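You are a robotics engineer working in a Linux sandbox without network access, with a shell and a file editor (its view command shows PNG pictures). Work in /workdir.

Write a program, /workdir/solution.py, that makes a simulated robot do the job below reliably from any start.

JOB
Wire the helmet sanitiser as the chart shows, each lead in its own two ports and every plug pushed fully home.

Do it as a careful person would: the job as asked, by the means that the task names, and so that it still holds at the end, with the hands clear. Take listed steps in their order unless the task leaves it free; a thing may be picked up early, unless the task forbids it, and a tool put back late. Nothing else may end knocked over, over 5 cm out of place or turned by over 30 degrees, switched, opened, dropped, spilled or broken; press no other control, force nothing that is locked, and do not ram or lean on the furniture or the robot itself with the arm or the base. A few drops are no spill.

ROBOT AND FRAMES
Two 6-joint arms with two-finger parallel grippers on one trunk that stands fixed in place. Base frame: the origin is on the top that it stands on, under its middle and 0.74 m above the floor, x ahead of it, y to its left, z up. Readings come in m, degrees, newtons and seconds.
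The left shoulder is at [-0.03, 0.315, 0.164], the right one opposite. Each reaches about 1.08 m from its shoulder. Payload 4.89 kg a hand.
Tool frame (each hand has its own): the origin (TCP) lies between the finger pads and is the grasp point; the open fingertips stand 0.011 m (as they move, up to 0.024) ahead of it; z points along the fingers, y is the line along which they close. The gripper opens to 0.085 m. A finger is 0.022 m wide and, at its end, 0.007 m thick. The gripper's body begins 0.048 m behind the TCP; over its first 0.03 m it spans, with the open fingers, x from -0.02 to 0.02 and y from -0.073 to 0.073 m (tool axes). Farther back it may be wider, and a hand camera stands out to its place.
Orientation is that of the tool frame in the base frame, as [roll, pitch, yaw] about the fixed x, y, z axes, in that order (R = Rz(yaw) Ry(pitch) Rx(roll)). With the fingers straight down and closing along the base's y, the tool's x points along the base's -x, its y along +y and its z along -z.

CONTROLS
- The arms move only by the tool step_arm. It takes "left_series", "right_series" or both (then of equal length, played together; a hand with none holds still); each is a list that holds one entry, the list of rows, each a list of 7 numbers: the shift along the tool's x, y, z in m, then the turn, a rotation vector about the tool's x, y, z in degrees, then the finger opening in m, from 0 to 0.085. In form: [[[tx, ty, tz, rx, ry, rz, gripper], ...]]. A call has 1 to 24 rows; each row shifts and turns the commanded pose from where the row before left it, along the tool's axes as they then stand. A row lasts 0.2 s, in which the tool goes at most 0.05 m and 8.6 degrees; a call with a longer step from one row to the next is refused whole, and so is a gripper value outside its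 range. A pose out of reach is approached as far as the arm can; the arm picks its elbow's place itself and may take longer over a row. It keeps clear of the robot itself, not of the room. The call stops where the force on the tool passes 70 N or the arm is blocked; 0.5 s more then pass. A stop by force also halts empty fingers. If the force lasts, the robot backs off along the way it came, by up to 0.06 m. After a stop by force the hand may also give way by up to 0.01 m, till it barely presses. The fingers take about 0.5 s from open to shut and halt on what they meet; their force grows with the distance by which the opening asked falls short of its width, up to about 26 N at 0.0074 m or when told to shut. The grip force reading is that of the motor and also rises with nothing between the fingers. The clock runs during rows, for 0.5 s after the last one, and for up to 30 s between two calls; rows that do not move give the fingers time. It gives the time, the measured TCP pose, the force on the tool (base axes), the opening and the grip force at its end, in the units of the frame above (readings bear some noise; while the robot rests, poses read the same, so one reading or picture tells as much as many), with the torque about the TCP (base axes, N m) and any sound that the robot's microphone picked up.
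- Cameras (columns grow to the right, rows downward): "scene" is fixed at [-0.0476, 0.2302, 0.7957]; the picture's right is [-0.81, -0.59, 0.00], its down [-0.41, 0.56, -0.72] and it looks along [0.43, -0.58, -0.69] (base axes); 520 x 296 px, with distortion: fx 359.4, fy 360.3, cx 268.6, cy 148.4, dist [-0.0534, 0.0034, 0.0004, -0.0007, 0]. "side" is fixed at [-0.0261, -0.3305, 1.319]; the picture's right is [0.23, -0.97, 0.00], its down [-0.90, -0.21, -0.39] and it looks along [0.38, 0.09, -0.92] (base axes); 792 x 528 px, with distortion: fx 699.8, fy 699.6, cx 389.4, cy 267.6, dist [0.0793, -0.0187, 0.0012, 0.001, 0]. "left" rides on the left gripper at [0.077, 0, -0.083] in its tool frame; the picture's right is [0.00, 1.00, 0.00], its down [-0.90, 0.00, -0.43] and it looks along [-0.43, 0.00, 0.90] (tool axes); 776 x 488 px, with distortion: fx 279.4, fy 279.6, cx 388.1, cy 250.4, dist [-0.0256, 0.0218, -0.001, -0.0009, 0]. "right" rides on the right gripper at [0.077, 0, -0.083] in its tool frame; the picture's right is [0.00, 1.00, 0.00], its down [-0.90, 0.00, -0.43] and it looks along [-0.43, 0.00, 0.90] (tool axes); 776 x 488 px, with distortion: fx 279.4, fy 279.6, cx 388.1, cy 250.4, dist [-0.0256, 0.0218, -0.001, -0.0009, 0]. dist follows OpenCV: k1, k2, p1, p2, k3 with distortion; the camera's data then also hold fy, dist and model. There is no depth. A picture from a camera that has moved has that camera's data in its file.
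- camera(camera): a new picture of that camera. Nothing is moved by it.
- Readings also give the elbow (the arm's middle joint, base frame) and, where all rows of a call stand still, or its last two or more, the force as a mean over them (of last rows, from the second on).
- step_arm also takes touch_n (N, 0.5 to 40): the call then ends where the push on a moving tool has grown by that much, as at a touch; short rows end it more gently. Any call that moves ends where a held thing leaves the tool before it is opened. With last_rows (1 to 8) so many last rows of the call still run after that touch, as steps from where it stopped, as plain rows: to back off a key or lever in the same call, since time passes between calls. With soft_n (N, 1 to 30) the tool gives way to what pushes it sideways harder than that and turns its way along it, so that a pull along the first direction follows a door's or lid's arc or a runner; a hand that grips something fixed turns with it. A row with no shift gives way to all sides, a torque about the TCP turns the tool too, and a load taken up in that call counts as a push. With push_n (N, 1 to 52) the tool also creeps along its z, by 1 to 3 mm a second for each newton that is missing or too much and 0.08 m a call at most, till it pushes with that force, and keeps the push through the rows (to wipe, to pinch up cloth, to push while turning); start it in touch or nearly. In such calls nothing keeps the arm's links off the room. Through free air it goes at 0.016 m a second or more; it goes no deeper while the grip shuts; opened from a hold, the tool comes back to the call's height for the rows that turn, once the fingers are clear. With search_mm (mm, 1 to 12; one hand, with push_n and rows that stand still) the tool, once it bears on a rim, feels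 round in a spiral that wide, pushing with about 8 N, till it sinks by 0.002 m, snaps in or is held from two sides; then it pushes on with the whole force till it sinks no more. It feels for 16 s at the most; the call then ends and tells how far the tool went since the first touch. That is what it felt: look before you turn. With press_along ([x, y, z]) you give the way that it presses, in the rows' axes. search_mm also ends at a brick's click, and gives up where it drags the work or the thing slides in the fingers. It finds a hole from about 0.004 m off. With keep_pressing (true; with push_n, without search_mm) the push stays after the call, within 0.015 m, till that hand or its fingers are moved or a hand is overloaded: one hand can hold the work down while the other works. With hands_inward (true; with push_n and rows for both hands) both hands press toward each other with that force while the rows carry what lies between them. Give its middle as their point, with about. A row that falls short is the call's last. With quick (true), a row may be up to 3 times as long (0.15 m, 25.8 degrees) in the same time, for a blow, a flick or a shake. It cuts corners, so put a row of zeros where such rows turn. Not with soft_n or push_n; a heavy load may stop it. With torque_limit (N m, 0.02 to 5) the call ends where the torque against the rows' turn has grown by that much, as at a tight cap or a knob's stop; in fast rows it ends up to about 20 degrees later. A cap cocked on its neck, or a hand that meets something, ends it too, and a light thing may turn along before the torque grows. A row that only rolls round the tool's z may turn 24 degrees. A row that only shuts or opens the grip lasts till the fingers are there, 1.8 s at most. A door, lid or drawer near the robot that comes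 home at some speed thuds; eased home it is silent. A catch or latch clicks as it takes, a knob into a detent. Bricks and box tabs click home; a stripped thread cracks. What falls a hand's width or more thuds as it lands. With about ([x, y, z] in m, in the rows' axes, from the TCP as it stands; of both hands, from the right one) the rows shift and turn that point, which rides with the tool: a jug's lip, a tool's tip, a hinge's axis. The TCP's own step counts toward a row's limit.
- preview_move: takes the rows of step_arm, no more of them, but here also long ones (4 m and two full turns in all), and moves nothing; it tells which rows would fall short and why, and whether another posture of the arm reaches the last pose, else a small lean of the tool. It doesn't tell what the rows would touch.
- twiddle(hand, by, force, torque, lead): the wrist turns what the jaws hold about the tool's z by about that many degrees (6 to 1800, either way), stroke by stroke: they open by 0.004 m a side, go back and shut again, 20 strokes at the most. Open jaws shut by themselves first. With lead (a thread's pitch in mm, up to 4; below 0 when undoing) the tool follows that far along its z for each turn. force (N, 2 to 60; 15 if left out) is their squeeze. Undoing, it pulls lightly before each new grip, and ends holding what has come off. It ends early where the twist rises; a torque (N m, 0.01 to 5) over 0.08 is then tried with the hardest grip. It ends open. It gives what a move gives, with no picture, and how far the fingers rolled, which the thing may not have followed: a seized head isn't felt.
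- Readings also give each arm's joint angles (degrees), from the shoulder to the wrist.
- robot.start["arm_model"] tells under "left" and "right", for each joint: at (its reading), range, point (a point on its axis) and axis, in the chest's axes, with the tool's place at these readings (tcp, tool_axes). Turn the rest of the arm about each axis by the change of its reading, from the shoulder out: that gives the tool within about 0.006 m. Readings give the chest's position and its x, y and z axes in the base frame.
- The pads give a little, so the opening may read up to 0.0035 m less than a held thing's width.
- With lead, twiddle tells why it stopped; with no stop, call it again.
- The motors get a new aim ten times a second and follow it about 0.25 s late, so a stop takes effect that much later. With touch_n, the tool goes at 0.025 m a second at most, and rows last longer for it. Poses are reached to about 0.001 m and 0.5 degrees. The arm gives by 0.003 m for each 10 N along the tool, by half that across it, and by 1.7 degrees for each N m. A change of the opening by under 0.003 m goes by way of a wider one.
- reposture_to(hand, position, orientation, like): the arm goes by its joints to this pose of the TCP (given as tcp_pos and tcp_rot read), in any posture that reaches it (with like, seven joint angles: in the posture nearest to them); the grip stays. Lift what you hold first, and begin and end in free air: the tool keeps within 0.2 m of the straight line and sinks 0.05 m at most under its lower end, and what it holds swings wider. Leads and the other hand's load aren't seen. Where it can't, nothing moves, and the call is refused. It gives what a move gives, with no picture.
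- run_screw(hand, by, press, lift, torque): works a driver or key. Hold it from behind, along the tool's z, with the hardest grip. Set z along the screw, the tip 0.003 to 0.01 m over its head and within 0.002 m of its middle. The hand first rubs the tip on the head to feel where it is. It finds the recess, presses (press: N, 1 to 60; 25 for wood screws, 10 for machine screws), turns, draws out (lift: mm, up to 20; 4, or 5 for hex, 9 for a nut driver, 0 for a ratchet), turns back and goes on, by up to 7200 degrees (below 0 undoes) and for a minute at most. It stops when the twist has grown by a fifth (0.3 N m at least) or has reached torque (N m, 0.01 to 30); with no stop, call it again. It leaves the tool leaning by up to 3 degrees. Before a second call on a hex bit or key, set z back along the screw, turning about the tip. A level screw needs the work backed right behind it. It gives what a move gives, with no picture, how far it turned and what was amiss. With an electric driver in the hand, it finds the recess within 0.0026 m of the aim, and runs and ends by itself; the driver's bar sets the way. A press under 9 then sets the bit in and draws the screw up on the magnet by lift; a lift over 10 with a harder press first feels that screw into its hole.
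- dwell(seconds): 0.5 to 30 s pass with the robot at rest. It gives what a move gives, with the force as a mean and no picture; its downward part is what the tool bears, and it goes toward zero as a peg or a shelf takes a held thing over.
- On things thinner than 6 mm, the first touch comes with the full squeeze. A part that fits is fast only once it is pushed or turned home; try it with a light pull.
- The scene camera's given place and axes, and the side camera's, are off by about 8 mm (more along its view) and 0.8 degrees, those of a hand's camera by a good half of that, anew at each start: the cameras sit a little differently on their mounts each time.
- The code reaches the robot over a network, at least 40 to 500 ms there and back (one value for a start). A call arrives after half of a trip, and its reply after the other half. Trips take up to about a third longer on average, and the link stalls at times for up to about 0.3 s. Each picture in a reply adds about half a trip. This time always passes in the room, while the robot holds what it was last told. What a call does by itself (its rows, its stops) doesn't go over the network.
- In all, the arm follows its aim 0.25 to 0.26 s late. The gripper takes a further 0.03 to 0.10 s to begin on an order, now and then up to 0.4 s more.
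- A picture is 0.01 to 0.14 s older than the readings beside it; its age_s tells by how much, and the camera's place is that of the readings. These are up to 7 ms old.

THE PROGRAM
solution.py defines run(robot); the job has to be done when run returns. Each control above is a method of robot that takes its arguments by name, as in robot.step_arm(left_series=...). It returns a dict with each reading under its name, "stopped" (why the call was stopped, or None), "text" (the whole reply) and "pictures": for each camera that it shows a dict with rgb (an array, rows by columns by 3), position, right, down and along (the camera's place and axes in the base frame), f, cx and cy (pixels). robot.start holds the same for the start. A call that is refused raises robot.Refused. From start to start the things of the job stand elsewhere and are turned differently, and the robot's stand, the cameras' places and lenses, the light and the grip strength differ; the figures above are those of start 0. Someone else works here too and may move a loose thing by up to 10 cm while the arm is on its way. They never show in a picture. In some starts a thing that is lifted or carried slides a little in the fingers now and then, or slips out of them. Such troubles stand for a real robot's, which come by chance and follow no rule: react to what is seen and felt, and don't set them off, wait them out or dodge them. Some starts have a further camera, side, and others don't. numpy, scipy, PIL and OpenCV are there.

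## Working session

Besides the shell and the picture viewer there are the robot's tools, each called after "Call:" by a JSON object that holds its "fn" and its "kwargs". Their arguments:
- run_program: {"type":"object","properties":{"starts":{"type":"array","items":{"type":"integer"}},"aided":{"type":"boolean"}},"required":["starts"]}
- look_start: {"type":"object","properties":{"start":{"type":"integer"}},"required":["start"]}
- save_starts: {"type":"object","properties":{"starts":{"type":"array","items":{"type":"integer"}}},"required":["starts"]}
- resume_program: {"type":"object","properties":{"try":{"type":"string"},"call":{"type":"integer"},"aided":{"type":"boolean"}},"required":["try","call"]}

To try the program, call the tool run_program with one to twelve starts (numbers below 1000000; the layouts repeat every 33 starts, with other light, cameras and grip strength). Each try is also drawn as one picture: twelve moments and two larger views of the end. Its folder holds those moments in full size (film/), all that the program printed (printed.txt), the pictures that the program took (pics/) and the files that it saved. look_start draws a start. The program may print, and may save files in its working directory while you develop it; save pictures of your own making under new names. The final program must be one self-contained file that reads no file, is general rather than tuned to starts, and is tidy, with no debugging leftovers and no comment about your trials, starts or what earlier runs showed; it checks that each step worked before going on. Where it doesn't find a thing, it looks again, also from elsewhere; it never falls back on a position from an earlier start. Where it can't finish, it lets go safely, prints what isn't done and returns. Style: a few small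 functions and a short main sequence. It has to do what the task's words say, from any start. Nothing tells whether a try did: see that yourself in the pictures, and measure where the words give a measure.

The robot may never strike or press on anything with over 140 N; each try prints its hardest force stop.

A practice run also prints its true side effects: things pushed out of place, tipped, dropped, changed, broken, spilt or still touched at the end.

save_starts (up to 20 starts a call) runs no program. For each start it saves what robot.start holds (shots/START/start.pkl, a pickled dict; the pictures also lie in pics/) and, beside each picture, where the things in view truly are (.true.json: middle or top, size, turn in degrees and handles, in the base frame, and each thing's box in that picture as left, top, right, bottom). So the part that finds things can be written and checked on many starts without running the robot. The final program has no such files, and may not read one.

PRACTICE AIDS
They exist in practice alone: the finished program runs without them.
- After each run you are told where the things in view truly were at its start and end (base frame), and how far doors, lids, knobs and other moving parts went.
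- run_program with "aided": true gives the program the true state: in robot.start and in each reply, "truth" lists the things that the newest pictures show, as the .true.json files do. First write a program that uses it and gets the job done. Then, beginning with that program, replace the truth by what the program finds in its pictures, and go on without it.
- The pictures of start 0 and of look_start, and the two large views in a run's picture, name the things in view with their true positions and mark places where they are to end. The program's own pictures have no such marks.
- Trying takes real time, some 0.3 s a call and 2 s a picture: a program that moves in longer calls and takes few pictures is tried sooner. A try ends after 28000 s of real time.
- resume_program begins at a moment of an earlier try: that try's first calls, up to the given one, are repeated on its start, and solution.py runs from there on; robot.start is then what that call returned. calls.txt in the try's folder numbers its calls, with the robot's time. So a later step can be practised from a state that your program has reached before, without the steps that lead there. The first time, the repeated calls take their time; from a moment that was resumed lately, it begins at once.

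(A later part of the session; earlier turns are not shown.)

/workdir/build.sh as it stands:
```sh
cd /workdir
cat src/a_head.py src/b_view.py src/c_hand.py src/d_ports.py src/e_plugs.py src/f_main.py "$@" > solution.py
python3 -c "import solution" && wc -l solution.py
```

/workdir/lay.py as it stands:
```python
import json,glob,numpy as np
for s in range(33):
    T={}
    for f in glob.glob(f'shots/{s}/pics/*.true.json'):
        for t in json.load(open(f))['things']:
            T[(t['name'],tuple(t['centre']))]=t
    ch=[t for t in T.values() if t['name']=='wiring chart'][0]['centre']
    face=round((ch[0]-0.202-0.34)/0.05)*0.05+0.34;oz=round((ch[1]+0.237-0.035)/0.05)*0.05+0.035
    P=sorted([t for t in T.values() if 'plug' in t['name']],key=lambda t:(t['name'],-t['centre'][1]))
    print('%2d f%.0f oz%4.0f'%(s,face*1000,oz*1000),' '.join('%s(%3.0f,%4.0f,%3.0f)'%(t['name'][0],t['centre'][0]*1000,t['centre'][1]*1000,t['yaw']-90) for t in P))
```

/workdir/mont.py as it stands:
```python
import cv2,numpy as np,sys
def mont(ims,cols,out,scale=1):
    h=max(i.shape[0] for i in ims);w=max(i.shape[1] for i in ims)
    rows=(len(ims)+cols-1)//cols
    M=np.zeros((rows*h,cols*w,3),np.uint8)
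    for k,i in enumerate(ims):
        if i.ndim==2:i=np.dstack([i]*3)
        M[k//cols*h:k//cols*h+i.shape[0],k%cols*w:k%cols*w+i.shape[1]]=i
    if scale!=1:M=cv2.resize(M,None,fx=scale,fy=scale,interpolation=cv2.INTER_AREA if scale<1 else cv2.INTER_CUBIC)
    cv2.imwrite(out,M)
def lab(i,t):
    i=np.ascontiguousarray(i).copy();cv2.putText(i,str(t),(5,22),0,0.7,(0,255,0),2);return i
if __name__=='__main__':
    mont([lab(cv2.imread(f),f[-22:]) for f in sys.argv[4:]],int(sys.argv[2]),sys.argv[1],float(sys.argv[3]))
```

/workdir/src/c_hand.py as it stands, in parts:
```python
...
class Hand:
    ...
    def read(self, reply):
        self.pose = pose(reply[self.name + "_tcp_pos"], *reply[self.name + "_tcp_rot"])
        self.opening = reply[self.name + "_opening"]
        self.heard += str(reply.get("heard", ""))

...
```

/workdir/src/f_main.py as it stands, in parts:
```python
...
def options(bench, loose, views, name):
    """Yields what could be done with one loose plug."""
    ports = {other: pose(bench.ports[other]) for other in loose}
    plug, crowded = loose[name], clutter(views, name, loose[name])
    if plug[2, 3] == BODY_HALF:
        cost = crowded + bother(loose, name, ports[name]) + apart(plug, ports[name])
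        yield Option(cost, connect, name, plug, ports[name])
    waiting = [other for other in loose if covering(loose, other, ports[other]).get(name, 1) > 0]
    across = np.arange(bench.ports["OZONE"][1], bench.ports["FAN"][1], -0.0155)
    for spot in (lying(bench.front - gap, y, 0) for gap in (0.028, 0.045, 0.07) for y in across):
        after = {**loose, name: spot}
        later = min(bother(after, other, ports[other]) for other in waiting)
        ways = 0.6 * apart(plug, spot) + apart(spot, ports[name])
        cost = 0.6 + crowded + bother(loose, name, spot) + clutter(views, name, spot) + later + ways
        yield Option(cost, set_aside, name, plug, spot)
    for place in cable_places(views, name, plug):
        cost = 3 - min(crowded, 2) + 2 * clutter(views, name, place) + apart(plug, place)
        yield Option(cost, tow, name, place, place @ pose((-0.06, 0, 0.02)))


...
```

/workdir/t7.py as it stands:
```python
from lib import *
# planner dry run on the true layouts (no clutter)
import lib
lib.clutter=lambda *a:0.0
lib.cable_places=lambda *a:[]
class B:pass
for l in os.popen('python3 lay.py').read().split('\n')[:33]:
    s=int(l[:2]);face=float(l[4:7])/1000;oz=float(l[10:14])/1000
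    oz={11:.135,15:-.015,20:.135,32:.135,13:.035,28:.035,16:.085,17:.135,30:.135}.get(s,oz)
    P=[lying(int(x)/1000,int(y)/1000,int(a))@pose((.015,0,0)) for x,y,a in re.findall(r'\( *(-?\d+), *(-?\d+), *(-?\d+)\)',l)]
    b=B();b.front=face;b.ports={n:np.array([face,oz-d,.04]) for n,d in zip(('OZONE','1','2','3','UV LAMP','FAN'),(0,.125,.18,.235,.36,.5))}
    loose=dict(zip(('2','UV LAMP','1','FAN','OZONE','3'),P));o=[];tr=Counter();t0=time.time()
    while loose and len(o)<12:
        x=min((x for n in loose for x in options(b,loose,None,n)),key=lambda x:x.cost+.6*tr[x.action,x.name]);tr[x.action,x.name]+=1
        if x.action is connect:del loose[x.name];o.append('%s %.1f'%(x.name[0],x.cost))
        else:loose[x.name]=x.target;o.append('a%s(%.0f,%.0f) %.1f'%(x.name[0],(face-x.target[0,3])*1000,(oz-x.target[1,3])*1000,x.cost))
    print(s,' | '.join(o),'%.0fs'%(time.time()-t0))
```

```bash
cd /workdir && python3 lay.py | head -40; cat lib.py; diff src_v1/f_main.py src/f_main.py | grep '^<' | sed -n 1,200p
```

```text
 0 f440 oz  35 b(373,-109, -4) b(364,-305, -1) r(372, -13,  1) r(380,-473,  1) y(376, -66,  0) y(410,-393,  3)
 1 f390 oz 135 b(245,  68, 12) b(286,-128, 12) r(275, 124, -2) r(263,-336, -2) y(313,  76,  6) y(345,-252,  6)
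 2 f390 oz 135 b(280, -17,  1) b(294,-218,  4) r(316, 136, 11) r(365,-321,  6) y(335,  47,-10) y(278,-277,-13)
 3 f440 oz  35 b(384,-170,  5) b(401,-369,  5) r(357, -12,  4) r(388,-471,  4) y(376, -76, -5) y(344,-405, -5)
 4 f440 oz  85 b(378, -55,  9) b(410,-253,  9) r(338,  41,  5) r(380,-417,  5) y(374,  -7,  7) y(415,-334,  7)
 5 f440 oz  85 b(389, -29, -6) b(368,-228, -6) r(411,  83, -9) r(323,-369,-15) y(352,  41,  2) y(354,-290,  1)
 6 f390 oz 135 b(350, -36,-12) b(307,-231,-12) r(329,  99, -6) r(283,-359, -6) y(343,  50,-14) y(266,-271,-13)
 7 f390 oz  85 b(317, -62, -5) b(300,-261, -5) r(347,  91, -4) r(319,-368, -4) y(320,  28,  2) y(332,-301,  2)
 8 f390 oz 135 b(339, -15,-18) b(278,-205,-18) r(321, 139,  0) r(317,-321,  0) y(311,  70,  2) y(325,-260,  2)
 9 f440 oz  85 b(310, -59,  9) b(331,-257,  8) r(375,  30, -9) r(305,-424, -9) y(340, -21,  4) y(358,-349,  3)
10 f390 oz  35 b(305,-129,-22) b(245,-319,-21) r(323, -23,  4) r(349,-479,  2) y(310, -62, -8) y(271,-390, -9)
11 f390 oz  85 b(326, -28,-11) b(292,-222, -9) r(316, 104, -5) r(279,-354, -5) y(331,  25,  3) y(351,-304,  2)
12 f390 oz 135 b(293, -16, 12) b(334,-212, 12) r(334, 136, -6) r(283,-322, -6) y(325,  49,-12) y(255,-273,-12)
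13 f440 oz -15 b(371, -93, 11) b(411,-289, 11) r(363, -10, -1) r(358,-470, -1) y(409, -43, -2) y(397,-373, -2)
14 f340 oz 135 b(264, -33,-19) b(201,-223,-19) r(263, 122,  3) r(277,-338, -1) y(225,  35, 13) y(248,-292,  8)
15 f440 oz -65 b(372,-204, 16) b(407,-404, 15) r(345, -70,  3) r(369,-529,  3) y(371,-125,  5) y(397,-454,  0)
16 f390 oz  35 b(262,-109, 18) b(321,-298, 19) r(357,  35,  0) r(347,-424, -2) y(286, -19, 12) y(337,-343,  1)
17 f390 oz  85 b(295,  23, 11) b(335,-173, 11) r(322, 124,-11) r(237,-328,-11) y(302,  63, 10) y(361,-261, 10)
18 f390 oz 135 b(338, -18,-26) b(249,-197,-28) r(337,  96, -5) r(292,-362, -6) y(343, 146,  2) y(335,-183,  0)
19 f440 oz  85 b(367, -55,-21) b(291,-240,-19) r(402,  85,-15) r(280,-358,-15) y(400,  30, -1) y(389,-300, -2)
20 f390 oz  35 b(279,  71, -7) b(254,-127, -7) r(268, 130,  5) r(310,-328,  5) y(364,  34,-11) y(301,-290,-11)
21 f390 oz 135 b(274, -19, 19) b(350,-198, 23) r(204, 110, 16) r(334,-331, 16) y(290,  49,  4) y(350,-272,  1)
22 f390 oz 135 b(329, -17,-12) b(285,-207,-11) r(289,  89,  1) r(300,-371,  1) y(355,  45,-10) y(292,-280, -9)
23 f340 oz 135 b(275,  -9,-12) b(235,-205,-12) r(259, 138,-10) r(182,-315,-10) y(266,  51, -2) y(253,-279, -2)
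24 f390 oz 135 b(263, -27, 18) b(316,-218, 20) r(342,  82, -2) r(323,-378, -2) y(340,  16, -4) y(317,-307,  2)
25 f440 oz 135 b(361, -77, 14) b(407,-272, 14) r(389,  97,  0) r(388,-363,  0) y(404,  55,-19) y(291,-255,-21)
26 f390 oz 135 b(305, -21, -5) b(290,-220, -6) r(311, 104, -4) r(267,-355, -5) y(255, 151, 20) y(352,-164, 18)
27 f440 oz 135 b(389, -32, -4) b(376,-232, -4) r(356, 117, -2) r(341,-343, -2) y(326,  39,  4) y(352,-290,  5)
28 f440 oz -15 b(352,-146,  1) b(363,-346,  2) r(324, -20,  8) r(391,-475,  8) y(342, -86, 12) y(401,-410,  5)
29 f440 oz  85 b(373, -88, 14) b(394,-292, 12) r(414,  74,  0) r(402,-386, -2) y(373, -27,  8) y(408,-352,  2)
30 f390 oz  85 b(305, -14,  5) b(330,-212,  5) r(276, 126,  7) r(332,-330,  7) y(325,  43, 11) y(379,-282,  7)
31 f440 oz  35 b(371, -84,-11) b(336,-281,-10) r(409,  28, -6) r(361,-430, -6) y(295,  90, 21) y(393,-225, 19)
32 f340 oz  85 b(267, -17,  8) b(293,-215,  8) r(275, 125, -6) r(230,-332, -6) y(252,  63, 10) y(311,-261, 10)
import pickle,glob,re,time,json,sys,os
exec(''.join(open(f'/workdir/src/{f}.py').read() for f in ('a_head','b_view','c_hand','d_ports','e_plugs','f_main')))
from mont import mont,lab
np.set_printoptions(precision=1,suppress=True,linewidth=200)
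def fp(T):
    return '(%.1f,%.1f,%.1f|%.1f,%.1f,%.1f)'%(*T[:3,3]*1000,*Rotation.from_matrix(T[:3,:3]).as_euler('xyz',degrees=True))
class Run:
    def __init__(s,d):
        s.d=d=d if d.startswith('runs') else 'runs/'+d
        D=pickle.load(open(d+'/log.pkl','rb'));s.log=D['log'];s.fits=D['fits'];s.states=D.get('states')
        s.files=[f for f in sorted(glob.glob(d+'/pics/*.png'),key=lambda f:int(os.path.basename(f).split('_')[0])) if '/000_' not in f]
    def bgr(s,i):return cv2.imread(s.files[i])
    def view(s,i,mount=None):
        l=s.log[i];return View(dict(l['pic'],rgb=s.bgr(i)[...,::-1]),l['given'],l['mount'] if mount is None else mount)
    def draw(s,i,plugs,sc=4,half=60):
        v=s.view(i);c=v.project(transform(plugs[0],(-0.018,0,0))).astype(int);im=np.pad(s.bgr(i),((half,half),(half,half),(0,0)))
        c=np.clip(c,0,[775,487])
        im=cv2.resize(im[c[1]:c[1]+2*half,c[0]:c[0]+2*half],None,fx=sc,fy=sc,interpolation=cv2.INTER_CUBIC)
        for p,col in zip(plugs,[(0,255,0),(255,255,255),(255,0,255)]):
            for h in outlines(v,p):cv2.polylines(im,[np.int32((h-c+half+0.5)*sc)],True,col,1)
        return lab(im,i)
< def views_from(hand, places):
<     """Pictures from those of the places that the hand reaches, taken as they are asked for."""
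<     for place in places:
<         if hand.reaches(place):
<             with suppress(Setback):
<                 hand.move(place)
<             yield hand.look()
< 
< 
<     for view in views_from(hand, places):
<     wide = [(30, 0, 20), (30, -35, 0), (5, 0, -15), (30, 35, 0), (20, 0, 0), (15, 20, 15)]
<     near = [(12, 0, 0), (25, -20, -20), (5, 0, -10), (10, -25, -30), (15, 15, 15), (0, 0, -20)]
<             (["1", "2", "3"], wide, 0.105, 4), (["OZONE"], near, 0.07, 1),
<             (["UV LAMP"], near, 0.07, 1), (["FAN"], near, 0.07, 2)):
<         for view in views_from(bench.hand, places):
< def gap_at(view, colour, port):
<     """How far the plug in the port is from home; None if it holds no plug of that colour."""
<     guess = min((pose(port - (gap, 0, 0)) for gap in (0, 0.004, 0.008)),
<                 key=lambda plug: misfit(view, colour, plug))
<     plug, error = fit_plug(view, colour, guess, IN_PORT)
<     return port[0] - plug[0, 3] if error < GOOD_FIT else None
< 
< 
< def take_stock(bench, done):
<     """The loose plugs, by the port that each is to go in, and a picture of the whole work."""
<     places = [pointing((x + dx, y + dy, z), tilt) for dx, dy, z, tilt in (
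<         (0, 0, 0.25, -4), (0, 0.15, 0.2, -4), (0, -0.15, 0.2, -4), (-0.06, 0, 0.25, -15))]
<     lying_about, views = {colour: [] for colour in WIRING}, []
<     for view in views_from(bench.hand, places):
<         views.append(view)
<         for colour, found in lying_about.items():
<             seated = [pose(bench.ports[name]) for name in WIRING[colour] if name in done]
<             if len(found) + len(seated) < 2:
<                 found += [plug for plug in find_loose(view, colour, bench.front, seated)
<                           if all(apart(plug, other) > 0.015 for other in found)]
<                 del found[2 - len(seated):]
<         if sum(map(len, lying_about.values())) + len(done) == len(LEAD_OF):
<     for colour, found in lying_about.items():
<         choices = permutations([name for name in WIRING[colour] if name not in done], len(found))
<         names = min(choices, key=lambda names: sum(
<             apart(plug, pose(bench.ports[name])) ** 2 for name, plug in zip(names, found)))
<         loose.update(zip(names, found))
<     if not loose:
<         raise Setback("no loose plug is to be seen")
<     return loose, views[0]
< 
< 
< # ---------------------------------------------------------------- choosing what to do next
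< 
< def clutter(view, colour, plug):
<     """The share of the place of a plug and the fingers beside it that other leads cover."""
<     place = grid(np.arange(-0.036, 0.002, 0.001), np.arange(-0.022, 0.023, 0.001), 0.0)
<     return view.sample(view.other_leads(colour), transform(plug, place)).mean()
< 
< 
< def in_lane(plug, port):
<     """From 0 to 1: how much a plug in that port and its cable would cover this loose plug."""
<     x, y, _ = transform(plug, (-0.02, 0, 0))
<     width = np.interp(port[0] - x, (0.05, 0.08, 0.2), (0.05, 0.036, 0.03))
<     return max(0.0, 1 - abs(y - port[1]) / width)
< 
< 
< def bother(name, loose, ports, view):
<     """How awkward it is to connect this port's plug now, for itself and for the others."""
<     plug, port = loose[name], ports[name]
<     cost = 20 * clutter(view, LEAD_OF[name], plug) + apart(plug, pose(port))
<     for other, place in loose.items():
<         if other != name:
<             crossed = (place[1, 3] - plug[1, 3]) * (place[1, 3] - port[1]) < 0
<             cost += 5 * in_lane(place, port) + 0.3 * crossed
<         if other != name and LEAD_OF[other] == LEAD_OF[name]:
<             cost += 10 * max(0.0, apart(place, pose(port)) - apart(place, plug))
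<     return cost
< 
< 
< def free_spots(bench, name, near, view):
<     """Places on the table where a plug is in nobody's way, the best first."""
<     def cost(spot):
<         lanes = sum(in_lane(spot, port) for other, port in bench.ports.items() if other != name)
<         return 20 * clutter(view, LEAD_OF[name], spot) + 5 * lanes + 3 * apart(spot, near)
< 
<     across = np.arange(bench.ports["OZONE"][1], bench.ports["FAN"][1], -0.031)
<     return sorted((lying(bench.front - gap, y, 0) for gap in (0.028, 0.045, 0.07) for y in across),
<                   key=cost)[:12]
< def lifted(plug, front):
<     return shifted(plug, (min(0.0, front - 0.028 - plug[0, 3]), 0, 0.065 - plug[2, 3]))
< def plan_carry(bench, plug, targets):
<     """The first target that the working hand can bring the plug to, and the grasp; or None."""
<     for target in targets:
<         stations = [lifted(plug, bench.front), plug, lifted(target, bench.front), target,
<                     shifted(target, (0.01, -0.005, 0))]
<         for grasp in map(grasp_with, (8, 0, -8, -16)):
<             corners = np.vstack([transform(place @ grasp, GRIPPER) for place in (plug, target)])
<             hits = (corners[:, 0] > bench.front) & (corners[:, 2] < BOX_HEIGHT + 0.004)
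<             if not hits.any() and bench.hand.reaches(*[place @ grasp for place in stations]):
<                 return target, grasp
<     plug, error = fit_plug(hand.look(), colour, plug, freedom)
<     if error > GOOD_FIT:
< def pick_up(bench, colour, plug, grasp):
<     """Lifts the plug off the table; returns the grasp as it turned out."""
<     hand = bench.hand
<     over = lifted(plug, bench.front) @ grasp
<     hand.move(shifted(plug @ grasp, (0, 0, 0.02)), touch_n=6)
<     plug = refit(hand, colour, plug, ON_TABLE)
<     hand.feel(plug @ grasp)
<     if hand.pose[2, 3] > (plug @ grasp)[2, 3] + 0.006:
<     if hand.opening > 2 * BODY_HALF + 0.001:
<         hand.move(shifted(plug @ grasp, (0, 0, 0.004)))
<     plug = refit(hand, colour, plug, ON_TABLE)
<     grasp = relative(plug, hand.pose)
<     hand.move(lifted(plug, bench.front) @ grasp, stride=0.015)
<     return grasp
< def let_go(hand):
<     """Sets down what the hand may hold and lifts the hand clear."""
<     if hand.grip == SHUT and hand.opening > 0.003:
<         hand.move(shifted(hand.aim, (-0.02, 0, 0)), stride=0.01)
<         hand.feel(shifted(hand.aim, (0, 0, FINGER_REACH + 0.003 - hand.aim[2, 3])))
<     hand.set_grip(AJAR)
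<     hand.rise(0.09)
< def press_home(hand, grasp):
<     """Presses the held plug into the port before it; tells whether it snapped in."""
<     tip = transform(np.linalg.inv(grasp), (0.004, 0, 0))
<     hand.step([hand.aim] * 6, push_n=18, search_mm=6, press_along=hand.aim[0, :3].tolist(),
<               about=tip.tolist())
< def plug_in(hand, colour, port, grasp):
<     if not hand.holds_plug():
<         raise Setback(f"the {colour} plug slipped")
<     seen = relative(refit(hand, colour, hand.pose @ np.linalg.inv(grasp), IN_FINGERS), hand.pose)
<     if not press_home(hand, grasp):
<         raise Setback(f"the {colour} plug did not snap in")
<     hand.set_grip(AJAR)
<     hand.rise(0.09)
<     gap = gap_at(hand.look(), colour, port[:3, 3])
<     return gap
< 
< 
< def next_plug(bench, done):
<     """Connects the least awkward loose plug, or first moves one to where it is better had."""
<     loose, view = take_stock(bench, done)
<     name = min(loose, key=lambda name: bother(name, loose, bench.ports, view))
<     port = pose(bench.ports[name])
<     blocking = [other for other in loose
<                 if other != name and in_lane(loose[other], bench.ports[name]) > 0.15]
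<     if blocking:
<         name = blocking[0]
<         choices = [free_spots(bench, name, loose[name], view)]
<     else:
<         choices = [[port], free_spots(bench, name, port, view)]
<     for targets in choices:
<         plan = plan_carry(bench, loose[name], targets)
<         if not plan:
<             bench.change_hands()
<             plan = plan_carry(bench, loose[name], targets)
<         if plan:
<     else:
<         raise Setback(f"no hand gets at the plug for {name}")
<     target, grasp = plan
<     hand, colour = bench.hand, LEAD_OF[name]
<     grasp = pick_up(bench, colour, loose[name], grasp)
<     hand.move(lifted(target, bench.front) @ grasp, stride=0.02)
<     if target is port:
<         gap = plug_in(hand, colour, port, grasp)
<         done.add(name)
<     else:
<         hand.feel(target @ grasp)
<         hand.set_grip(AJAR)
<         hand.rise(0.09)
< def run(robot):
<     bench, done = Bench(robot), set()
<     find_ports(bench)
<             if len(done) < len(LEAD_OF):
<                 next_plug(bench, done)
<             print("Trying again:", setback)
<     bench.hand.move(OVER_WORK)
<     bench.hand.look()
<     print("Not done:", [name for name in LEAD_OF if name not in done])
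```

View /workdir/start0/pics/000_side.png

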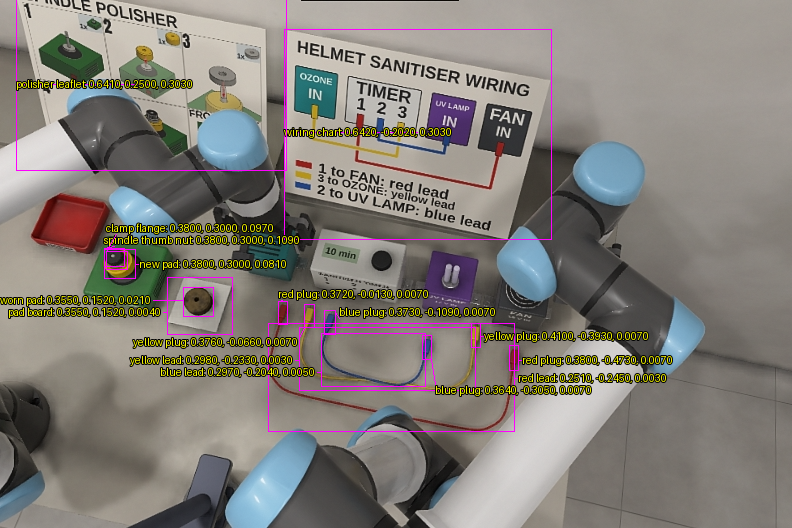

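```bash
cd /workdir && time python3 t7.py; grep -h "ACT\|next_plug" runs/012_start11/trace.txt | head -5; cat rep.py
```

```text
0 F 0.1 | 2 0.1 | U 0.1 | 3 0.2 | aO(70,155) 0.8 | 1 0.1 | O 0.2 1s
1 2 0.2 | F 0.4 | aU(70,202) 0.8 | 3 0.2 | U 0.2 | aO(70,155) 0.8 | 1 0.2 | O 0.2 1s
2 2 0.1 | U 0.1 | 3 0.2 | F 0.3 | aO(70,155) 0.8 | 1 0.1 | O 0.2 1s
3 F 0.1 | U 0.2 | 2 0.1 | 3 0.2 | aO(70,155) 0.8 | 1 0.1 | O 0.2 1s
4 2 0.1 | U 0.0 | F 0.1 | 3 0.2 | aO(28,170) 0.8 | 1 0.1 | O 0.2 0s
5 2 0.1 | F 0.3 | aO(70,155) 0.8 | 1 0.1 | aU(70,202) 0.8 | 3 0.2 | O 0.2 | U 0.2 1s
6 2 0.1 | U 0.1 | F 0.1 | 3 0.2 | aO(70,155) 0.8 | 1 0.1 | O 0.2 1s
7 2 0.1 | F 0.4 | aO(70,155) 0.8 | 1 0.1 | aU(70,202) 0.9 | 3 0.2 | O 0.2 | U 0.2 1s
8 2 0.1 | F 0.4 | U 0.7 | 3 0.2 | aO(70,155) 0.8 | 1 0.1 | O 0.2 1s
9 F 0.1 | 2 0.1 | U 0.1 | 3 0.2 | aO(70,155) 0.8 | 1 0.1 | O 0.2 1s
10 F 0.0 | U 0.2 | 2 0.1 | 3 0.2 | aO(45,170) 0.8 | 1 0.1 | O 0.2 1s
11 2 0.1 | U 0.1 | F 0.2 | 3 0.2 | aO(70,155) 0.8 | 1 0.1 | O 0.2 1s
12 2 0.1 | F 0.4 | 3 0.5 | U 0.1 | aO(70,155) 0.8 | 1 0.1 | O 0.2 1s
13 F 0.1 | 2 0.1 | U 0.1 | 3 0.2 | 1 0.4 | O 0.1 0s
14 U 0.1 | 2 0.1 | 3 0.2 | F 0.3 | aO(70,155) 0.8 | 1 0.1 | O 0.2 0s
15 U 0.0 | 2 0.1 | F 0.1 | 3 0.2 | aO(28,170) 0.8 | 1 0.1 | O 0.2 1s
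16 F 0.0 | U 0.1 | 2 0.1 | 3 0.2 | O 0.4 | 1 0.1 1s
17 2 0.1 | F 0.3 | aO(70,155) 0.8 | 1 0.1 | a3(45,403) 0.8 | U 0.1 | 3 0.2 | O 0.2 1s
18 2 0.1 | 1 0.1 | O 0.0 | F 0.1 | aU(28,356) 0.7 | 3 0.1 | U 0.0 1s
19 2 0.1 | F 0.4 | aO(70,155) 0.8 | 1 0.1 | aU(70,202) 0.9 | 3 0.2 | O 0.2 | U 0.2 1s
20 F 0.4 | 2 0.5 | U 0.2 | 3 0.2 | O 0.4 | 1 0.2 0s
21 2 0.1 | U 0.1 | 3 0.2 | F 0.4 | O 0.4 | 1 0.2 0s
22 2 0.1 | U 0.1 | F 0.1 | 3 0.2 | aO(28,170) 0.8 | 1 0.1 | O 0.2 1s
23 2 0.1 | U 0.1 | 3 0.2 | F 0.4 | aO(70,155) 0.8 | 1 0.1 | O 0.2 1s
24 F 0.1 | 2 0.1 | U 0.1 | 3 0.2 | aO(70,155) 0.8 | 1 0.1 | O 0.2 1s
25 F 0.1 | 2 0.2 | 3 0.2 | U 0.1 | 1 0.7 | O 0.1 0s
26 2 0.1 | U 0.1 | 3 0.1 | 1 0.1 | F 0.1 | O 0.1 0s
27 2 0.1 | U 0.1 | 3 0.2 | F 0.3 | aO(70,155) 0.8 | 1 0.1 | O 0.2 1s
28 F 0.0 | U 0.1 | 2 0.1 | 3 0.2 | aO(45,170) 0.8 | 1 0.1 | O 0.2 1s
29 U 0.0 | 2 0.1 | 3 0.2 | F 0.2 | aO(70,155) 0.8 | 1 0.1 | O 0.2 1s
30 2 0.1 | U 0.1 | 3 0.2 | F 0.3 | aO(70,155) 0.8 | 1 0.2 | O 0.2 1s
31 2 0.1 | U 0.1 | 3 0.1 | 1 0.1 | F 0.1 | O 0.1 0s
32 2 0.1 | F 0.3 | 3 0.5 | U 0.0 | aO(70,155) 0.8 | 1 0.1 | O 0.2 1s
59 views_from<take_stock<next_plug PIC 17 r(316,104,7;-5,0) r(279,-354,7;-5,0) y(331,25,7;3,0) y(351,-304,7;2,0) b(326,-28,7;-11,0) b(292,-222,7;-9,-2)
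60 reaches<plan_carry<next_plug l every row is in reach
61 move<pick_up<next_plug l 7  79.6 [317.7 -27.3  84.3] [179.8, 7.9, 170.1] f [-0.3, 0.2, 0.0] o 0.0284 0.1  
62 refit<pick_up<next_plug PIC 18 r(316,104,7;-5,0) r(279,-354,7;-5,0) y(331,25,7;3,0) y(351,-304,7;2,0) b(326,-28,7;-11,0) b(292,-222,7;-9,-2)
63 move<pick_up<next_plug l 2 {'touch_n': 6} 82.8 [317.9 -26.9  47. ] [-179.8, 8.1, 169.2] f [0.1, -0.3, -0.7] o 0.0284 0.1  
from lib import *
# summary of a batch: python3 rep.py 012
for d in sorted(glob.glob(f'runs/{sys.argv[1]}_start*'),key=lambda d:int(d.split('start')[1])):
    R=Run(d);tr=open(d+'/trace.txt').read()
    g=[float(x) for x in re.findall(r'set_grip<take_hold.* o 0\.01\d* ([\d.]+)',tr)]
    F=[f for f in R.fits if f['fit'] is not None]
    gaps=[(f['guess'][0,3]-f['fit'][0,3])*1000 for f in F if f['who']=='plug_at' and f['nv']==1] or [0]
    acts=' '.join({'connect':'','set_aside':'a','tow':'T'}[a]+n[0]+("'" if h=='right' else '') for a,n,h in re.findall(r'ACT (\w+) (.+?) (left|right)',tr))
    err=lambda w,n:max([f['err'] for f in F if f['who']==w and f['nv']==n] or [0])*100
    print(d[9:],'[%s]'%acts,'grip %.0f'%np.median(g or [0]),*set(re.findall(r"'heard': '([^']*)",tr))-{'snap'},'gap %.1f..%.1f'%(min(gaps),max(gaps)),'err L%.0f R%.0f P%.0f/%.0f'%(err('find_loose',2),err('refit',1),err('plug_at',2),err('plug_at',1)),'none',[f['i'] for f in R.fits if f['fit'] is None],'extra',sum('stereo' in l['who'] for l in R.log)-2*len(R.states),'touch',tr.count('changed by as much'),'slide %.1f'%max([apart(f['fit'],f['guess'])*1000 for f in F if f['freedom']==IN_FINGERS] or [0]),'presses',tr.count('push_n'))
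real	0m18.731s
user	0m18.521s
sys	0m0.094s
```

```bash
cd /workdir && for s in 3 4 6 7 8 9 10 11 12 23; do echo "== $s"; grep -h "set_grip<pick_up\|set_grip<next_plug\|set_grip<plug_in" runs/012_start$s/trace.txt | awk '{print $2}' | sed 's/set_grip<//; s/<.*//' | tr '\n' ' '; echo; grep -h "set_grip<next_plug" runs/012_start$s/trace.txt | cut -c1-90; done; ls runs/012_start11 runs/012_start11/film
```

```text
== 3
pick_up plug_in pick_up plug_in pick_up plug_in pick_up plug_in pick_up plug_in pick_up plug_in 
== 4
pick_up plug_in pick_up plug_in pick_up plug_in pick_up plug_in pick_up plug_in pick_up plug_in 
== 6
pick_up plug_in pick_up plug_in pick_up plug_in pick_up plug_in pick_up plug_in pick_up plug_in 
== 7
pick_up plug_in pick_up plug_in pick_up plug_in pick_up plug_in pick_up plug_in pick_up plug_in 
== 8
pick_up plug_in pick_up plug_in pick_up plug_in pick_up plug_in pick_up plug_in pick_up plug_in 
== 9
pick_up plug_in pick_up plug_in pick_up plug_in pick_up plug_in pick_up plug_in pick_up plug_in 
== 10
pick_up plug_in pick_up plug_in pick_up plug_in pick_up plug_in pick_up plug_in pick_up plug_in 
== 11
pick_up plug_in pick_up plug_in pick_up plug_in pick_up plug_in pick_up plug_in pick_up plug_in 
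== 12
pick_up plug_in pick_up plug_in pick_up plug_in pick_up plug_in pick_up plug_in pick_up plug_in 
== 23
pick_up plug_in pick_up plug_in pick_up plug_in pick_up plug_in pick_up plug_in pick_up plug_in 
runs/012_start11:
calls.txt
film
film.png
log.pkl
pics
printed.txt
solution.py
trace.txt

runs/012_start11/film:
00_0s.png
01_17s.png
02_40s.png
03_53s.png
04_72s.png
05_89s.png
06_110s.png
07_134s.png
08_161s.png
09_181s.png
10_215s.png
11_254s.png
```

```bash
cd /workdir && python3 - <<'E'
import re
p='src/f_main.py';s=open(p).read()
s=s.replace('''    across = np.arange(bench.ports["OZONE"][1], bench.ports["FAN"][1], -0.0155)
''','''    across = [y for y in np.arange(bench.ports["OZONE"][1], bench.ports["FAN"][1], -0.0155)
              if all(abs(y - port[1]) > 0.045 or other == name for other, port in bench.ports.items())]
''')
open(p,'w').write(s)
E
python3 t7.py
```

```text
0 F 0.1 | 2 0.1 | U 0.1 | 3 0.2 | a1(28,62) 1.0 | O 0.4 | 1 0.1 0s
1 2 0.2 | F 0.4 | aO(28,62) 1.0 | 1 0.5 | a3(28,418) 1.0 | U 0.1 | 3 0.2 | O 0.1 0s
2 2 0.1 | U 0.1 | 3 0.2 | F 0.3 | aO(28,31) 1.0 | 1 0.4 | O 0.1 0s
3 F 0.1 | U 0.2 | 2 0.1 | 3 0.2 | a1(28,78) 1.0 | O 0.4 | 1 0.1 0s
4 2 0.1 | U 0.0 | F 0.1 | 3 0.2 | a1(28,124) 1.0 | O 0.1 | 1 0.0 0s
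5 2 0.1 | F 0.3 | aU(28,341) 1.0 | 3 0.5 | U 0.0 | aO(28,31) 1.0 | 1 0.4 | O 0.1 0s
6 2 0.1 | U 0.1 | F 0.1 | 3 0.2 | a1(28,124) 1.0 | O 0.1 | 1 0.0 0s
7 2 0.1 | F 0.4 | aU(28,341) 1.0 | 3 0.5 | U 0.0 | aO(28,31) 1.0 | 1 0.4 | O 0.1 0s
8 2 0.1 | F 0.4 | U 0.7 | 3 0.2 | aO(28,31) 1.0 | 1 0.4 | O 0.1 0s
9 F 0.1 | 2 0.1 | U 0.1 | 3 0.2 | a1(28,78) 1.0 | O 0.4 | 1 0.1 0s
10 F 0.0 | U 0.2 | 2 0.1 | 3 0.2 | a1(28,62) 1.0 | O 0.4 | 1 0.1 0s
11 2 0.1 | U 0.1 | F 0.2 | 3 0.2 | a1(28,78) 1.0 | O 0.4 | 1 0.1 0s
12 2 0.1 | F 0.4 | 3 0.5 | U 0.1 | aO(28,31) 1.0 | 1 0.4 | O 0.1 0s
13 F 0.1 | 2 0.1 | U 0.1 | 3 0.2 | 1 0.4 | O 0.1 0s
14 U 0.1 | 2 0.1 | 3 0.2 | F 0.3 | a1(28,93) 1.0 | O 0.4 | 1 0.1 0s
15 U 0.0 | 2 0.1 | F 0.1 | 3 0.2 | a1(28,78) 1.0 | O 0.4 | 1 0.1 0s
16 F 0.0 | U 0.1 | 2 0.1 | 3 0.2 | O 0.4 | 1 0.1 0s
17 2 0.1 | F 0.3 | a3(45,418) 0.9 | U 0.1 | 3 0.2 | aO(28,46) 1.0 | 1 0.4 | O 0.1 0s
18 2 0.1 | 1 0.1 | O 0.0 | F 0.1 | aU(28,356) 0.7 | 3 0.1 | U 0.0 0s
19 2 0.1 | F 0.4 | 1 1.0 | a3(28,418) 1.0 | U 0.1 | 3 0.2 | O 0.1 0s
20 F 0.4 | 2 0.5 | U 0.2 | 3 0.2 | O 0.4 | 1 0.2 0s
21 2 0.1 | U 0.1 | 3 0.2 | F 0.4 | O 0.4 | 1 0.2 0s
22 2 0.1 | U 0.1 | F 0.1 | 3 0.2 | a1(28,124) 1.0 | O 0.1 | 1 0.0 0s
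23 2 0.1 | U 0.1 | 3 0.2 | F 0.4 | aO(28,31) 1.0 | 1 0.4 | O 0.1 0s
24 F 0.1 | 2 0.1 | U 0.1 | 3 0.2 | a1(28,78) 1.0 | O 0.4 | 1 0.1 0s
25 F 0.1 | 2 0.2 | 3 0.2 | U 0.1 | 1 0.7 | O 0.1 0s
26 2 0.1 | U 0.1 | 3 0.1 | 1 0.1 | F 0.1 | O 0.1 0s
27 2 0.1 | U 0.1 | 3 0.2 | F 0.3 | a1(28,78) 1.0 | O 0.4 | 1 0.1 0s
28 F 0.0 | U 0.1 | 2 0.1 | 3 0.2 | a1(28,93) 1.0 | O 0.4 | 1 0.1 0s
29 U 0.0 | 2 0.1 | 3 0.2 | F 0.2 | aO(28,46) 1.0 | 1 0.4 | O 0.1 0s
30 2 0.1 | U 0.1 | 3 0.2 | F 0.3 | O 0.9 | 1 0.2 0s
31 2 0.1 | U 0.1 | 3 0.1 | 1 0.1 | F 0.1 | O 0.1 0s
32 2 0.1 | F 0.3 | 3 0.5 | U 0.0 | aO(28,46) 1.0 | 1 0.4 | O 0.1 0s
```

```bash
cd /workdir && sh build.sh src/z_debug.py
```

```text
904 solution.py
```

Call:
{"fn": "run_program", "kwargs": {"starts": [11,13,14,15,17,18], "aided": true}}

```text
start 11: the program ran to its end; ended at 512 s after 385 calls; force stops 0; side effects: none; picture: runs/013_start11/film.png
truly, at the start (base frame, m): red lead middle [0.173, -0.115, 0.003]; red plug middle [0.316, 0.104, 0.007], turned 85.0 degrees; red plug middle [0.279, -0.354, 0.007], turned 85.0 degrees; yellow lead middle [0.243, -0.144, 0.004]; yellow plug middle [0.331, 0.025, 0.007], turned 93.0 degrees; yellow plug middle [0.351, -0.304, 0.007], turned 92.0 degrees; blue lead middle [0.239, -0.113, 0.004]; blue plug middle [0.326, -0.028, 0.007], turned 79.0 degrees; blue plug middle [0.292, -0.222, 0.007], turned 81.0 degrees; wiring chart middle [0.595, -0.134, 0.303], turned -91.0 degrees; worn pad middle [0.305, 0.252, 0.021], turned -90.0 degrees; polisher leaflet middle [0.591, 0.35, 0.303], turned -90.0 degrees; pad board middle [0.305, 0.252, 0.004], turned -90.0 degrees
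truly, at the end (base frame, m): red lead middle [0.234, -0.165, 0.012]; red plug middle [0.375, 0.01, 0.04], turned 90.0 degrees; red plug middle [0.375, -0.365, 0.04], turned 90.0 degrees; yellow lead middle [0.3, -0.146, 0.034]; yellow plug middle [0.37, -0.122, 0.015], turned 70.0 degrees; yellow plug middle [0.375, -0.1, 0.04], turned 90.0 degrees; blue lead middle [0.302, -0.138, 0.023]; blue plug middle [0.375, -0.045, 0.04], turned 90.0 degrees; blue plug middle [0.375, -0.225, 0.04], turned 90.0 degrees; wiring chart middle [0.595, -0.134, 0.303], turned -91.0 degrees
Looking again: no hand gets at the loose plugs
Looking again: no hand gets at the loose plugs
Looking again: no hand gets at the loose plugs
Looking again: no hand gets at the loose plugs
Looking again: no hand gets at the loose plugs
Looking again: no hand gets at the loose plugs
Looking again: no hand gets at the loose plugs
Looking again: no hand gets at the loose plugs
Looking again: no hand gets at the loose plugs
Looking again: no hand gets at the loose plugs
Looking again: no hand gets at the loose plugs
Looking again: no hand gets at the loose plugs
Not done: the yellow plug is not home in port OZONE

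start 13: the program ran to its end; ended at 352 s after 236 calls; force stops 0; side effects: none; picture: runs/013_start13/film.png
truly, at the start (base frame, m): red lead middle [0.236, -0.239, 0.003]; red plug middle [0.363, -0.01, 0.007], turned 89.0 degrees; red plug middle [0.358, -0.47, 0.007], turned 89.0 degrees; yellow lead middle [0.305, -0.205, 0.003]; yellow plug middle [0.409, -0.043, 0.007], turned 88.0 degrees; yellow plug middle [0.397, -0.373, 0.007], turned 88.0 degrees; blue lead middle [0.321, -0.205, 0.003]; blue plug middle [0.371, -0.093, 0.007], turned 101.0 degrees; blue plug middle [0.411, -0.289, 0.007], turned 101.0 degrees; wiring chart middle [0.639, -0.232, 0.303], turned -90.0 degrees; worn pad middle [0.355, 0.152, 0.021], turned -90.0 degrees; pad board middle [0.355, 0.152, 0.004], turned -90.0 degrees; polisher leaflet middle [0.641, 0.25, 0.303], turned -90.0 degrees; spindle thumb nut middle [0.38, 0.3, 0.109], turned -90.0 degrees; clamp flange middle [0.38, 0.3, 0.097], turned -90.0 degrees; new pad middle [0.38, 0.3, 0.081], turned -90.0 degrees
truly, at the end (base frame, m): red lead middle [0.283, -0.264, 0.013]; red plug middle [0.425, -0.09, 0.04], turned 89.0 degrees; red plug middle [0.425, -0.465, 0.04], turned 90.0 degrees; yellow lead middle [0.308, -0.088, 0.017]; yellow plug middle [0.425, 0.035, 0.04], turned 90.0 degrees; yellow plug middle [0.425, -0.2, 0.04], turned 90.0 degrees; blue lead middle [0.353, -0.236, 0.027]; blue plug middle [0.425, -0.145, 0.04], turned 90.0 degrees; blue plug middle [0.425, -0.325, 0.04], turned 90.0 degrees; spindle thumb nut middle [0.38, 0.3, 0.109], turned -90.0 degrees; clamp flange middle [0.38, 0.3, 0.097], turned -90.0 degrees; new pad middle [0.38, 0.3, 0.081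], turned -90.0 degrees; spindle polisher middle [0.38, 0.3, 0.058], turned -90.0 degrees; polisher leaflet middle [0.641, 0.25, 0.303], turned -90.0 degrees; worn pad middle [0.355, 0.152, 0.021], turned -90.0 degrees; wiring chart middle [0.639, -0.232, 0.303], turned -90.0 degrees

start 14: the program ran to its end; ended at 285 s after 238 calls; force stops 0; side effects: none; picture: runs/013_start14/film.png
truly, at the start (base frame, m): red lead middle [0.144, -0.11, 0.003]; red plug middle [0.263, 0.122, 0.007], turned 93.0 degrees; red plug middle [0.277, -0.338, 0.007], turned 89.0 degrees; yellow lead middle [0.136, -0.143, 0.003]; yellow plug middle [0.225, 0.035, 0.007], turned 103.0 degrees; yellow plug middle [0.248, -0.292, 0.007], turned 98.0 degrees; blue lead middle [0.165, -0.105, 0.003]; blue plug middle [0.264, -0.033, 0.007], turned 71.0 degrees; blue plug middle [0.201, -0.223, 0.007], turned 71.0 degrees; wiring chart middle [0.543, -0.104, 0.303], turned -89.0 degrees; worn pad middle [0.255, 0.252, 0.021], turned -90.0 degrees; polisher leaflet middle [0.541, 0.35, 0.303], turned -90.0 degrees; pad board middle [0.255, 0.252, 0.004], turned -90.0 degrees
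truly, at the end (base frame, m): red lead middle [0.199, -0.145, 0.012]; red plug middle [0.325, 0.01, 0.04], turned 90.0 degrees; red plug middle [0.325, -0.365, 0.04], turned 90.0 degrees; yellow lead middle [0.209, 0.002, 0.017]; yellow plug middle [0.325, 0.135, 0.04], turned 90.0 degrees; yellow plug middle [0.325, -0.1, 0.04], turned 90.0 degrees; blue lead middle [0.25, -0.135, 0.027]; blue plug middle [0.325, -0.045, 0.04], turned 90.0 degrees; blue plug middle [0.325, -0.225, 0.04], turned 90.0 degrees; wiring chart middle [0.543, -0.104, 0.303], turned -89.0 degrees

start 15: the program ran to its end; ended at 376 s after 262 calls; force stops 0; side effects: none; picture: runs/013_start15/film.png
truly, at the start (base frame, m): red lead middle [0.232, -0.306, 0.003]; red plug middle [0.345, -0.07, 0.007], turned 93.0 degrees; red plug middle [0.369, -0.529, 0.007], turned 93.0 degrees; yellow lead middle [0.284, -0.296, 0.003]; yellow plug middle [0.371, -0.125, 0.007], turned 95.0 degrees; yellow plug middle [0.397, -0.454, 0.007], turned 90.0 degrees; blue lead middle [0.322, -0.321, 0.003]; blue plug middle [0.372, -0.204, 0.007], turned 106.0 degrees; blue plug middle [0.407, -0.404, 0.007], turned 105.0 degrees; wiring chart middle [0.648, -0.277, 0.303], turned -91.0 degrees; polisher leaflet middle [0.641, 0.2, 0.303], turned -90.0 degrees; worn pad middle [0.355, 0.102, 0.021], turned -90.0 degrees; pad board middle [0.355, 0.102, 0.004], turned -90.0 degrees; spindle thumb nut middle [0.38, 0.25, 0.109], turned -90.0 degrees; clamp flange middle [0.38, 0.25, 0.097], turned -90.0 degrees; new pad middle [0.38, 0.25, 0.081], turned -90.0 degrees
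truly, at the end (base frame, m): red lead middle [0.279, -0.314, 0.012]; red plug middle [0.425, -0.14, 0.04], turned 89.0 degrees; red plug middle [0.425, -0.515, 0.04], turned 90.0 degrees; yellow lead middle [0.308, -0.124, 0.018]; yellow plug middle [0.425, -0.015, 0.04], turned 89.0 degrees; yellow plug middle [0.425, -0.25, 0.04], turned 90.0 degrees; blue lead middle [0.35, -0.284, 0.028]; blue plug middle [0.425, -0.195, 0.04], turned 90.0 degrees; blue plug middle [0.425, -0.375, 0.04], turned 90.0 degrees; spindle thumb nut middle [0.38, 0.25, 0.109], turned -90.0 degrees; clamp flange middle [0.38, 0.25, 0.097], turned -90.0 degrees; new pad middle [0.38, 0.25, 0.081], turned -90.0 degrees; spindle polisher middle [0.38, 0.25, 0.058], turned -90.0 degrees; polisher leaflet middle [0.641, 0.2, 0.303], turned -90.0 degrees; worn pad middle [0.355, 0.102, 0.021], turned -90.0 degrees; wiring chart middle [0.648, -0.277, 0.303], turned -91.0 degrees

start 17: the program ran to its end; ended at 542 s after 430 calls; force stops 0; side effects: none; picture: runs/013_start17/film.png
truly, at the start (base frame, m): red lead middle [0.157, -0.079, 0.003]; red plug middle [0.322, 0.124, 0.007], turned 79.0 degrees; red plug middle [0.237, -0.328, 0.007], turned 79.0 degrees; yellow lead middle [0.236, -0.116, 0.003]; yellow plug middle [0.302, 0.063, 0.007], turned 100.0 degrees; yellow plug middle [0.361, -0.261, 0.007], turned 100.0 degrees; blue lead middle [0.246, -0.089, 0.003]; blue plug middle [0.295, 0.023, 0.007], turned 101.0 degrees; blue plug middle [0.335, -0.173, 0.007], turned 101.0 degrees; wiring chart middle [0.602, -0.129, 0.303], turned -90.0 degrees; polisher leaflet middle [0.591, 0.35, 0.303], turned -90.0 degrees
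truly, at the end (base frame, m): red lead middle [0.231, -0.26, 0.009]; red plug middle [0.373, -0.259, 0.007], turned 37.0 degrees; red plug middle [0.375, -0.365, 0.04], turned 90.0 degrees; yellow lead middle [0.326, -0.067, 0.027]; yellow plug middle [0.374, -0.1, 0.041], turned 90.0 degrees; yellow plug middle [0.358, 0.108, 0.008], turned 157.0 degrees; blue lead middle [0.303, -0.137, 0.021]; blue plug middle [0.375, -0.045, 0.04], turned 90.0 degrees; blue plug middle [0.374, -0.225, 0.04], turned 91.0 degrees; wiring chart middle [0.602, -0.129, 0.303], turned -90.0 degrees
Looking again: no hand gets at the loose plugs
Looking again: no hand gets at the loose plugs
Looking again: no hand gets at the loose plugs
Looking again: no hand gets at the loose plugs
Looking again: no hand gets at the loose plugs
Looking again: no hand gets at the loose plugs
Looking again: no hand gets at the loose plugs
Looking again: no hand gets at the loose plugs
Looking again: no hand gets at the loose plugs
Looking again: no hand gets at the loose plugs
Looking again: no hand gets at the loose plugs
Not done: the yellow plug is not home in port OZONE
Not done: the red plug is not home in port 1

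start 18: the program ran to its end; ended at 373 s after 313 calls; force stops 0; side effects: none; picture: runs/013_start18/film.png
truly, at the start (base frame, m): red lead middle [0.19, -0.121, 0.003]; red plug middle [0.337, 0.096, 0.007], turned 85.0 degrees; red plug middle [0.292, -0.362, 0.007], turned 84.0 degrees; yellow lead middle [0.24, -0.018, 0.005]; yellow plug middle [0.343, 0.146, 0.007], turned 92.0 degrees; yellow plug middle [0.335, -0.183, 0.007], turned 90.0 degrees; blue lead middle [0.23, -0.076, 0.003]; blue plug middle [0.338, -0.018, 0.007], turned 64.0 degrees; blue plug middle [0.249, -0.197, 0.007], turned 62.0 degrees; wiring chart middle [0.591, -0.125, 0.303], turned -89.0 degrees; polisher leaflet middle [0.591, 0.35, 0.303], turned -90.0 degrees; worn pad middle [0.305, 0.252, 0.021], turned -90.0 degrees; pad board middle [0.305, 0.252, 0.004], turned -90.0 degrees
truly, at the end (base frame, m): red lead middle [0.233, -0.163, 0.012]; red plug middle [0.375, 0.01, 0.04], turned 90.0 degrees; red plug middle [0.375, -0.365, 0.04], turned 90.0 degrees; yellow lead middle [0.257, 0.019, 0.019]; yellow plug middle [0.375, 0.135, 0.04], turned 89.0 degrees; yellow plug middle [0.375, -0.1, 0.041], turned 90.0 degrees; blue lead middle [0.3, -0.134, 0.028]; blue plug middle [0.375, -0.045, 0.04], turned 90.0 degrees; blue plug middle [0.375, -0.225, 0.04], turned 90.0 degrees; wiring chart middle [0.591, -0.125, 0.303], turned -89.0 degrees
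```

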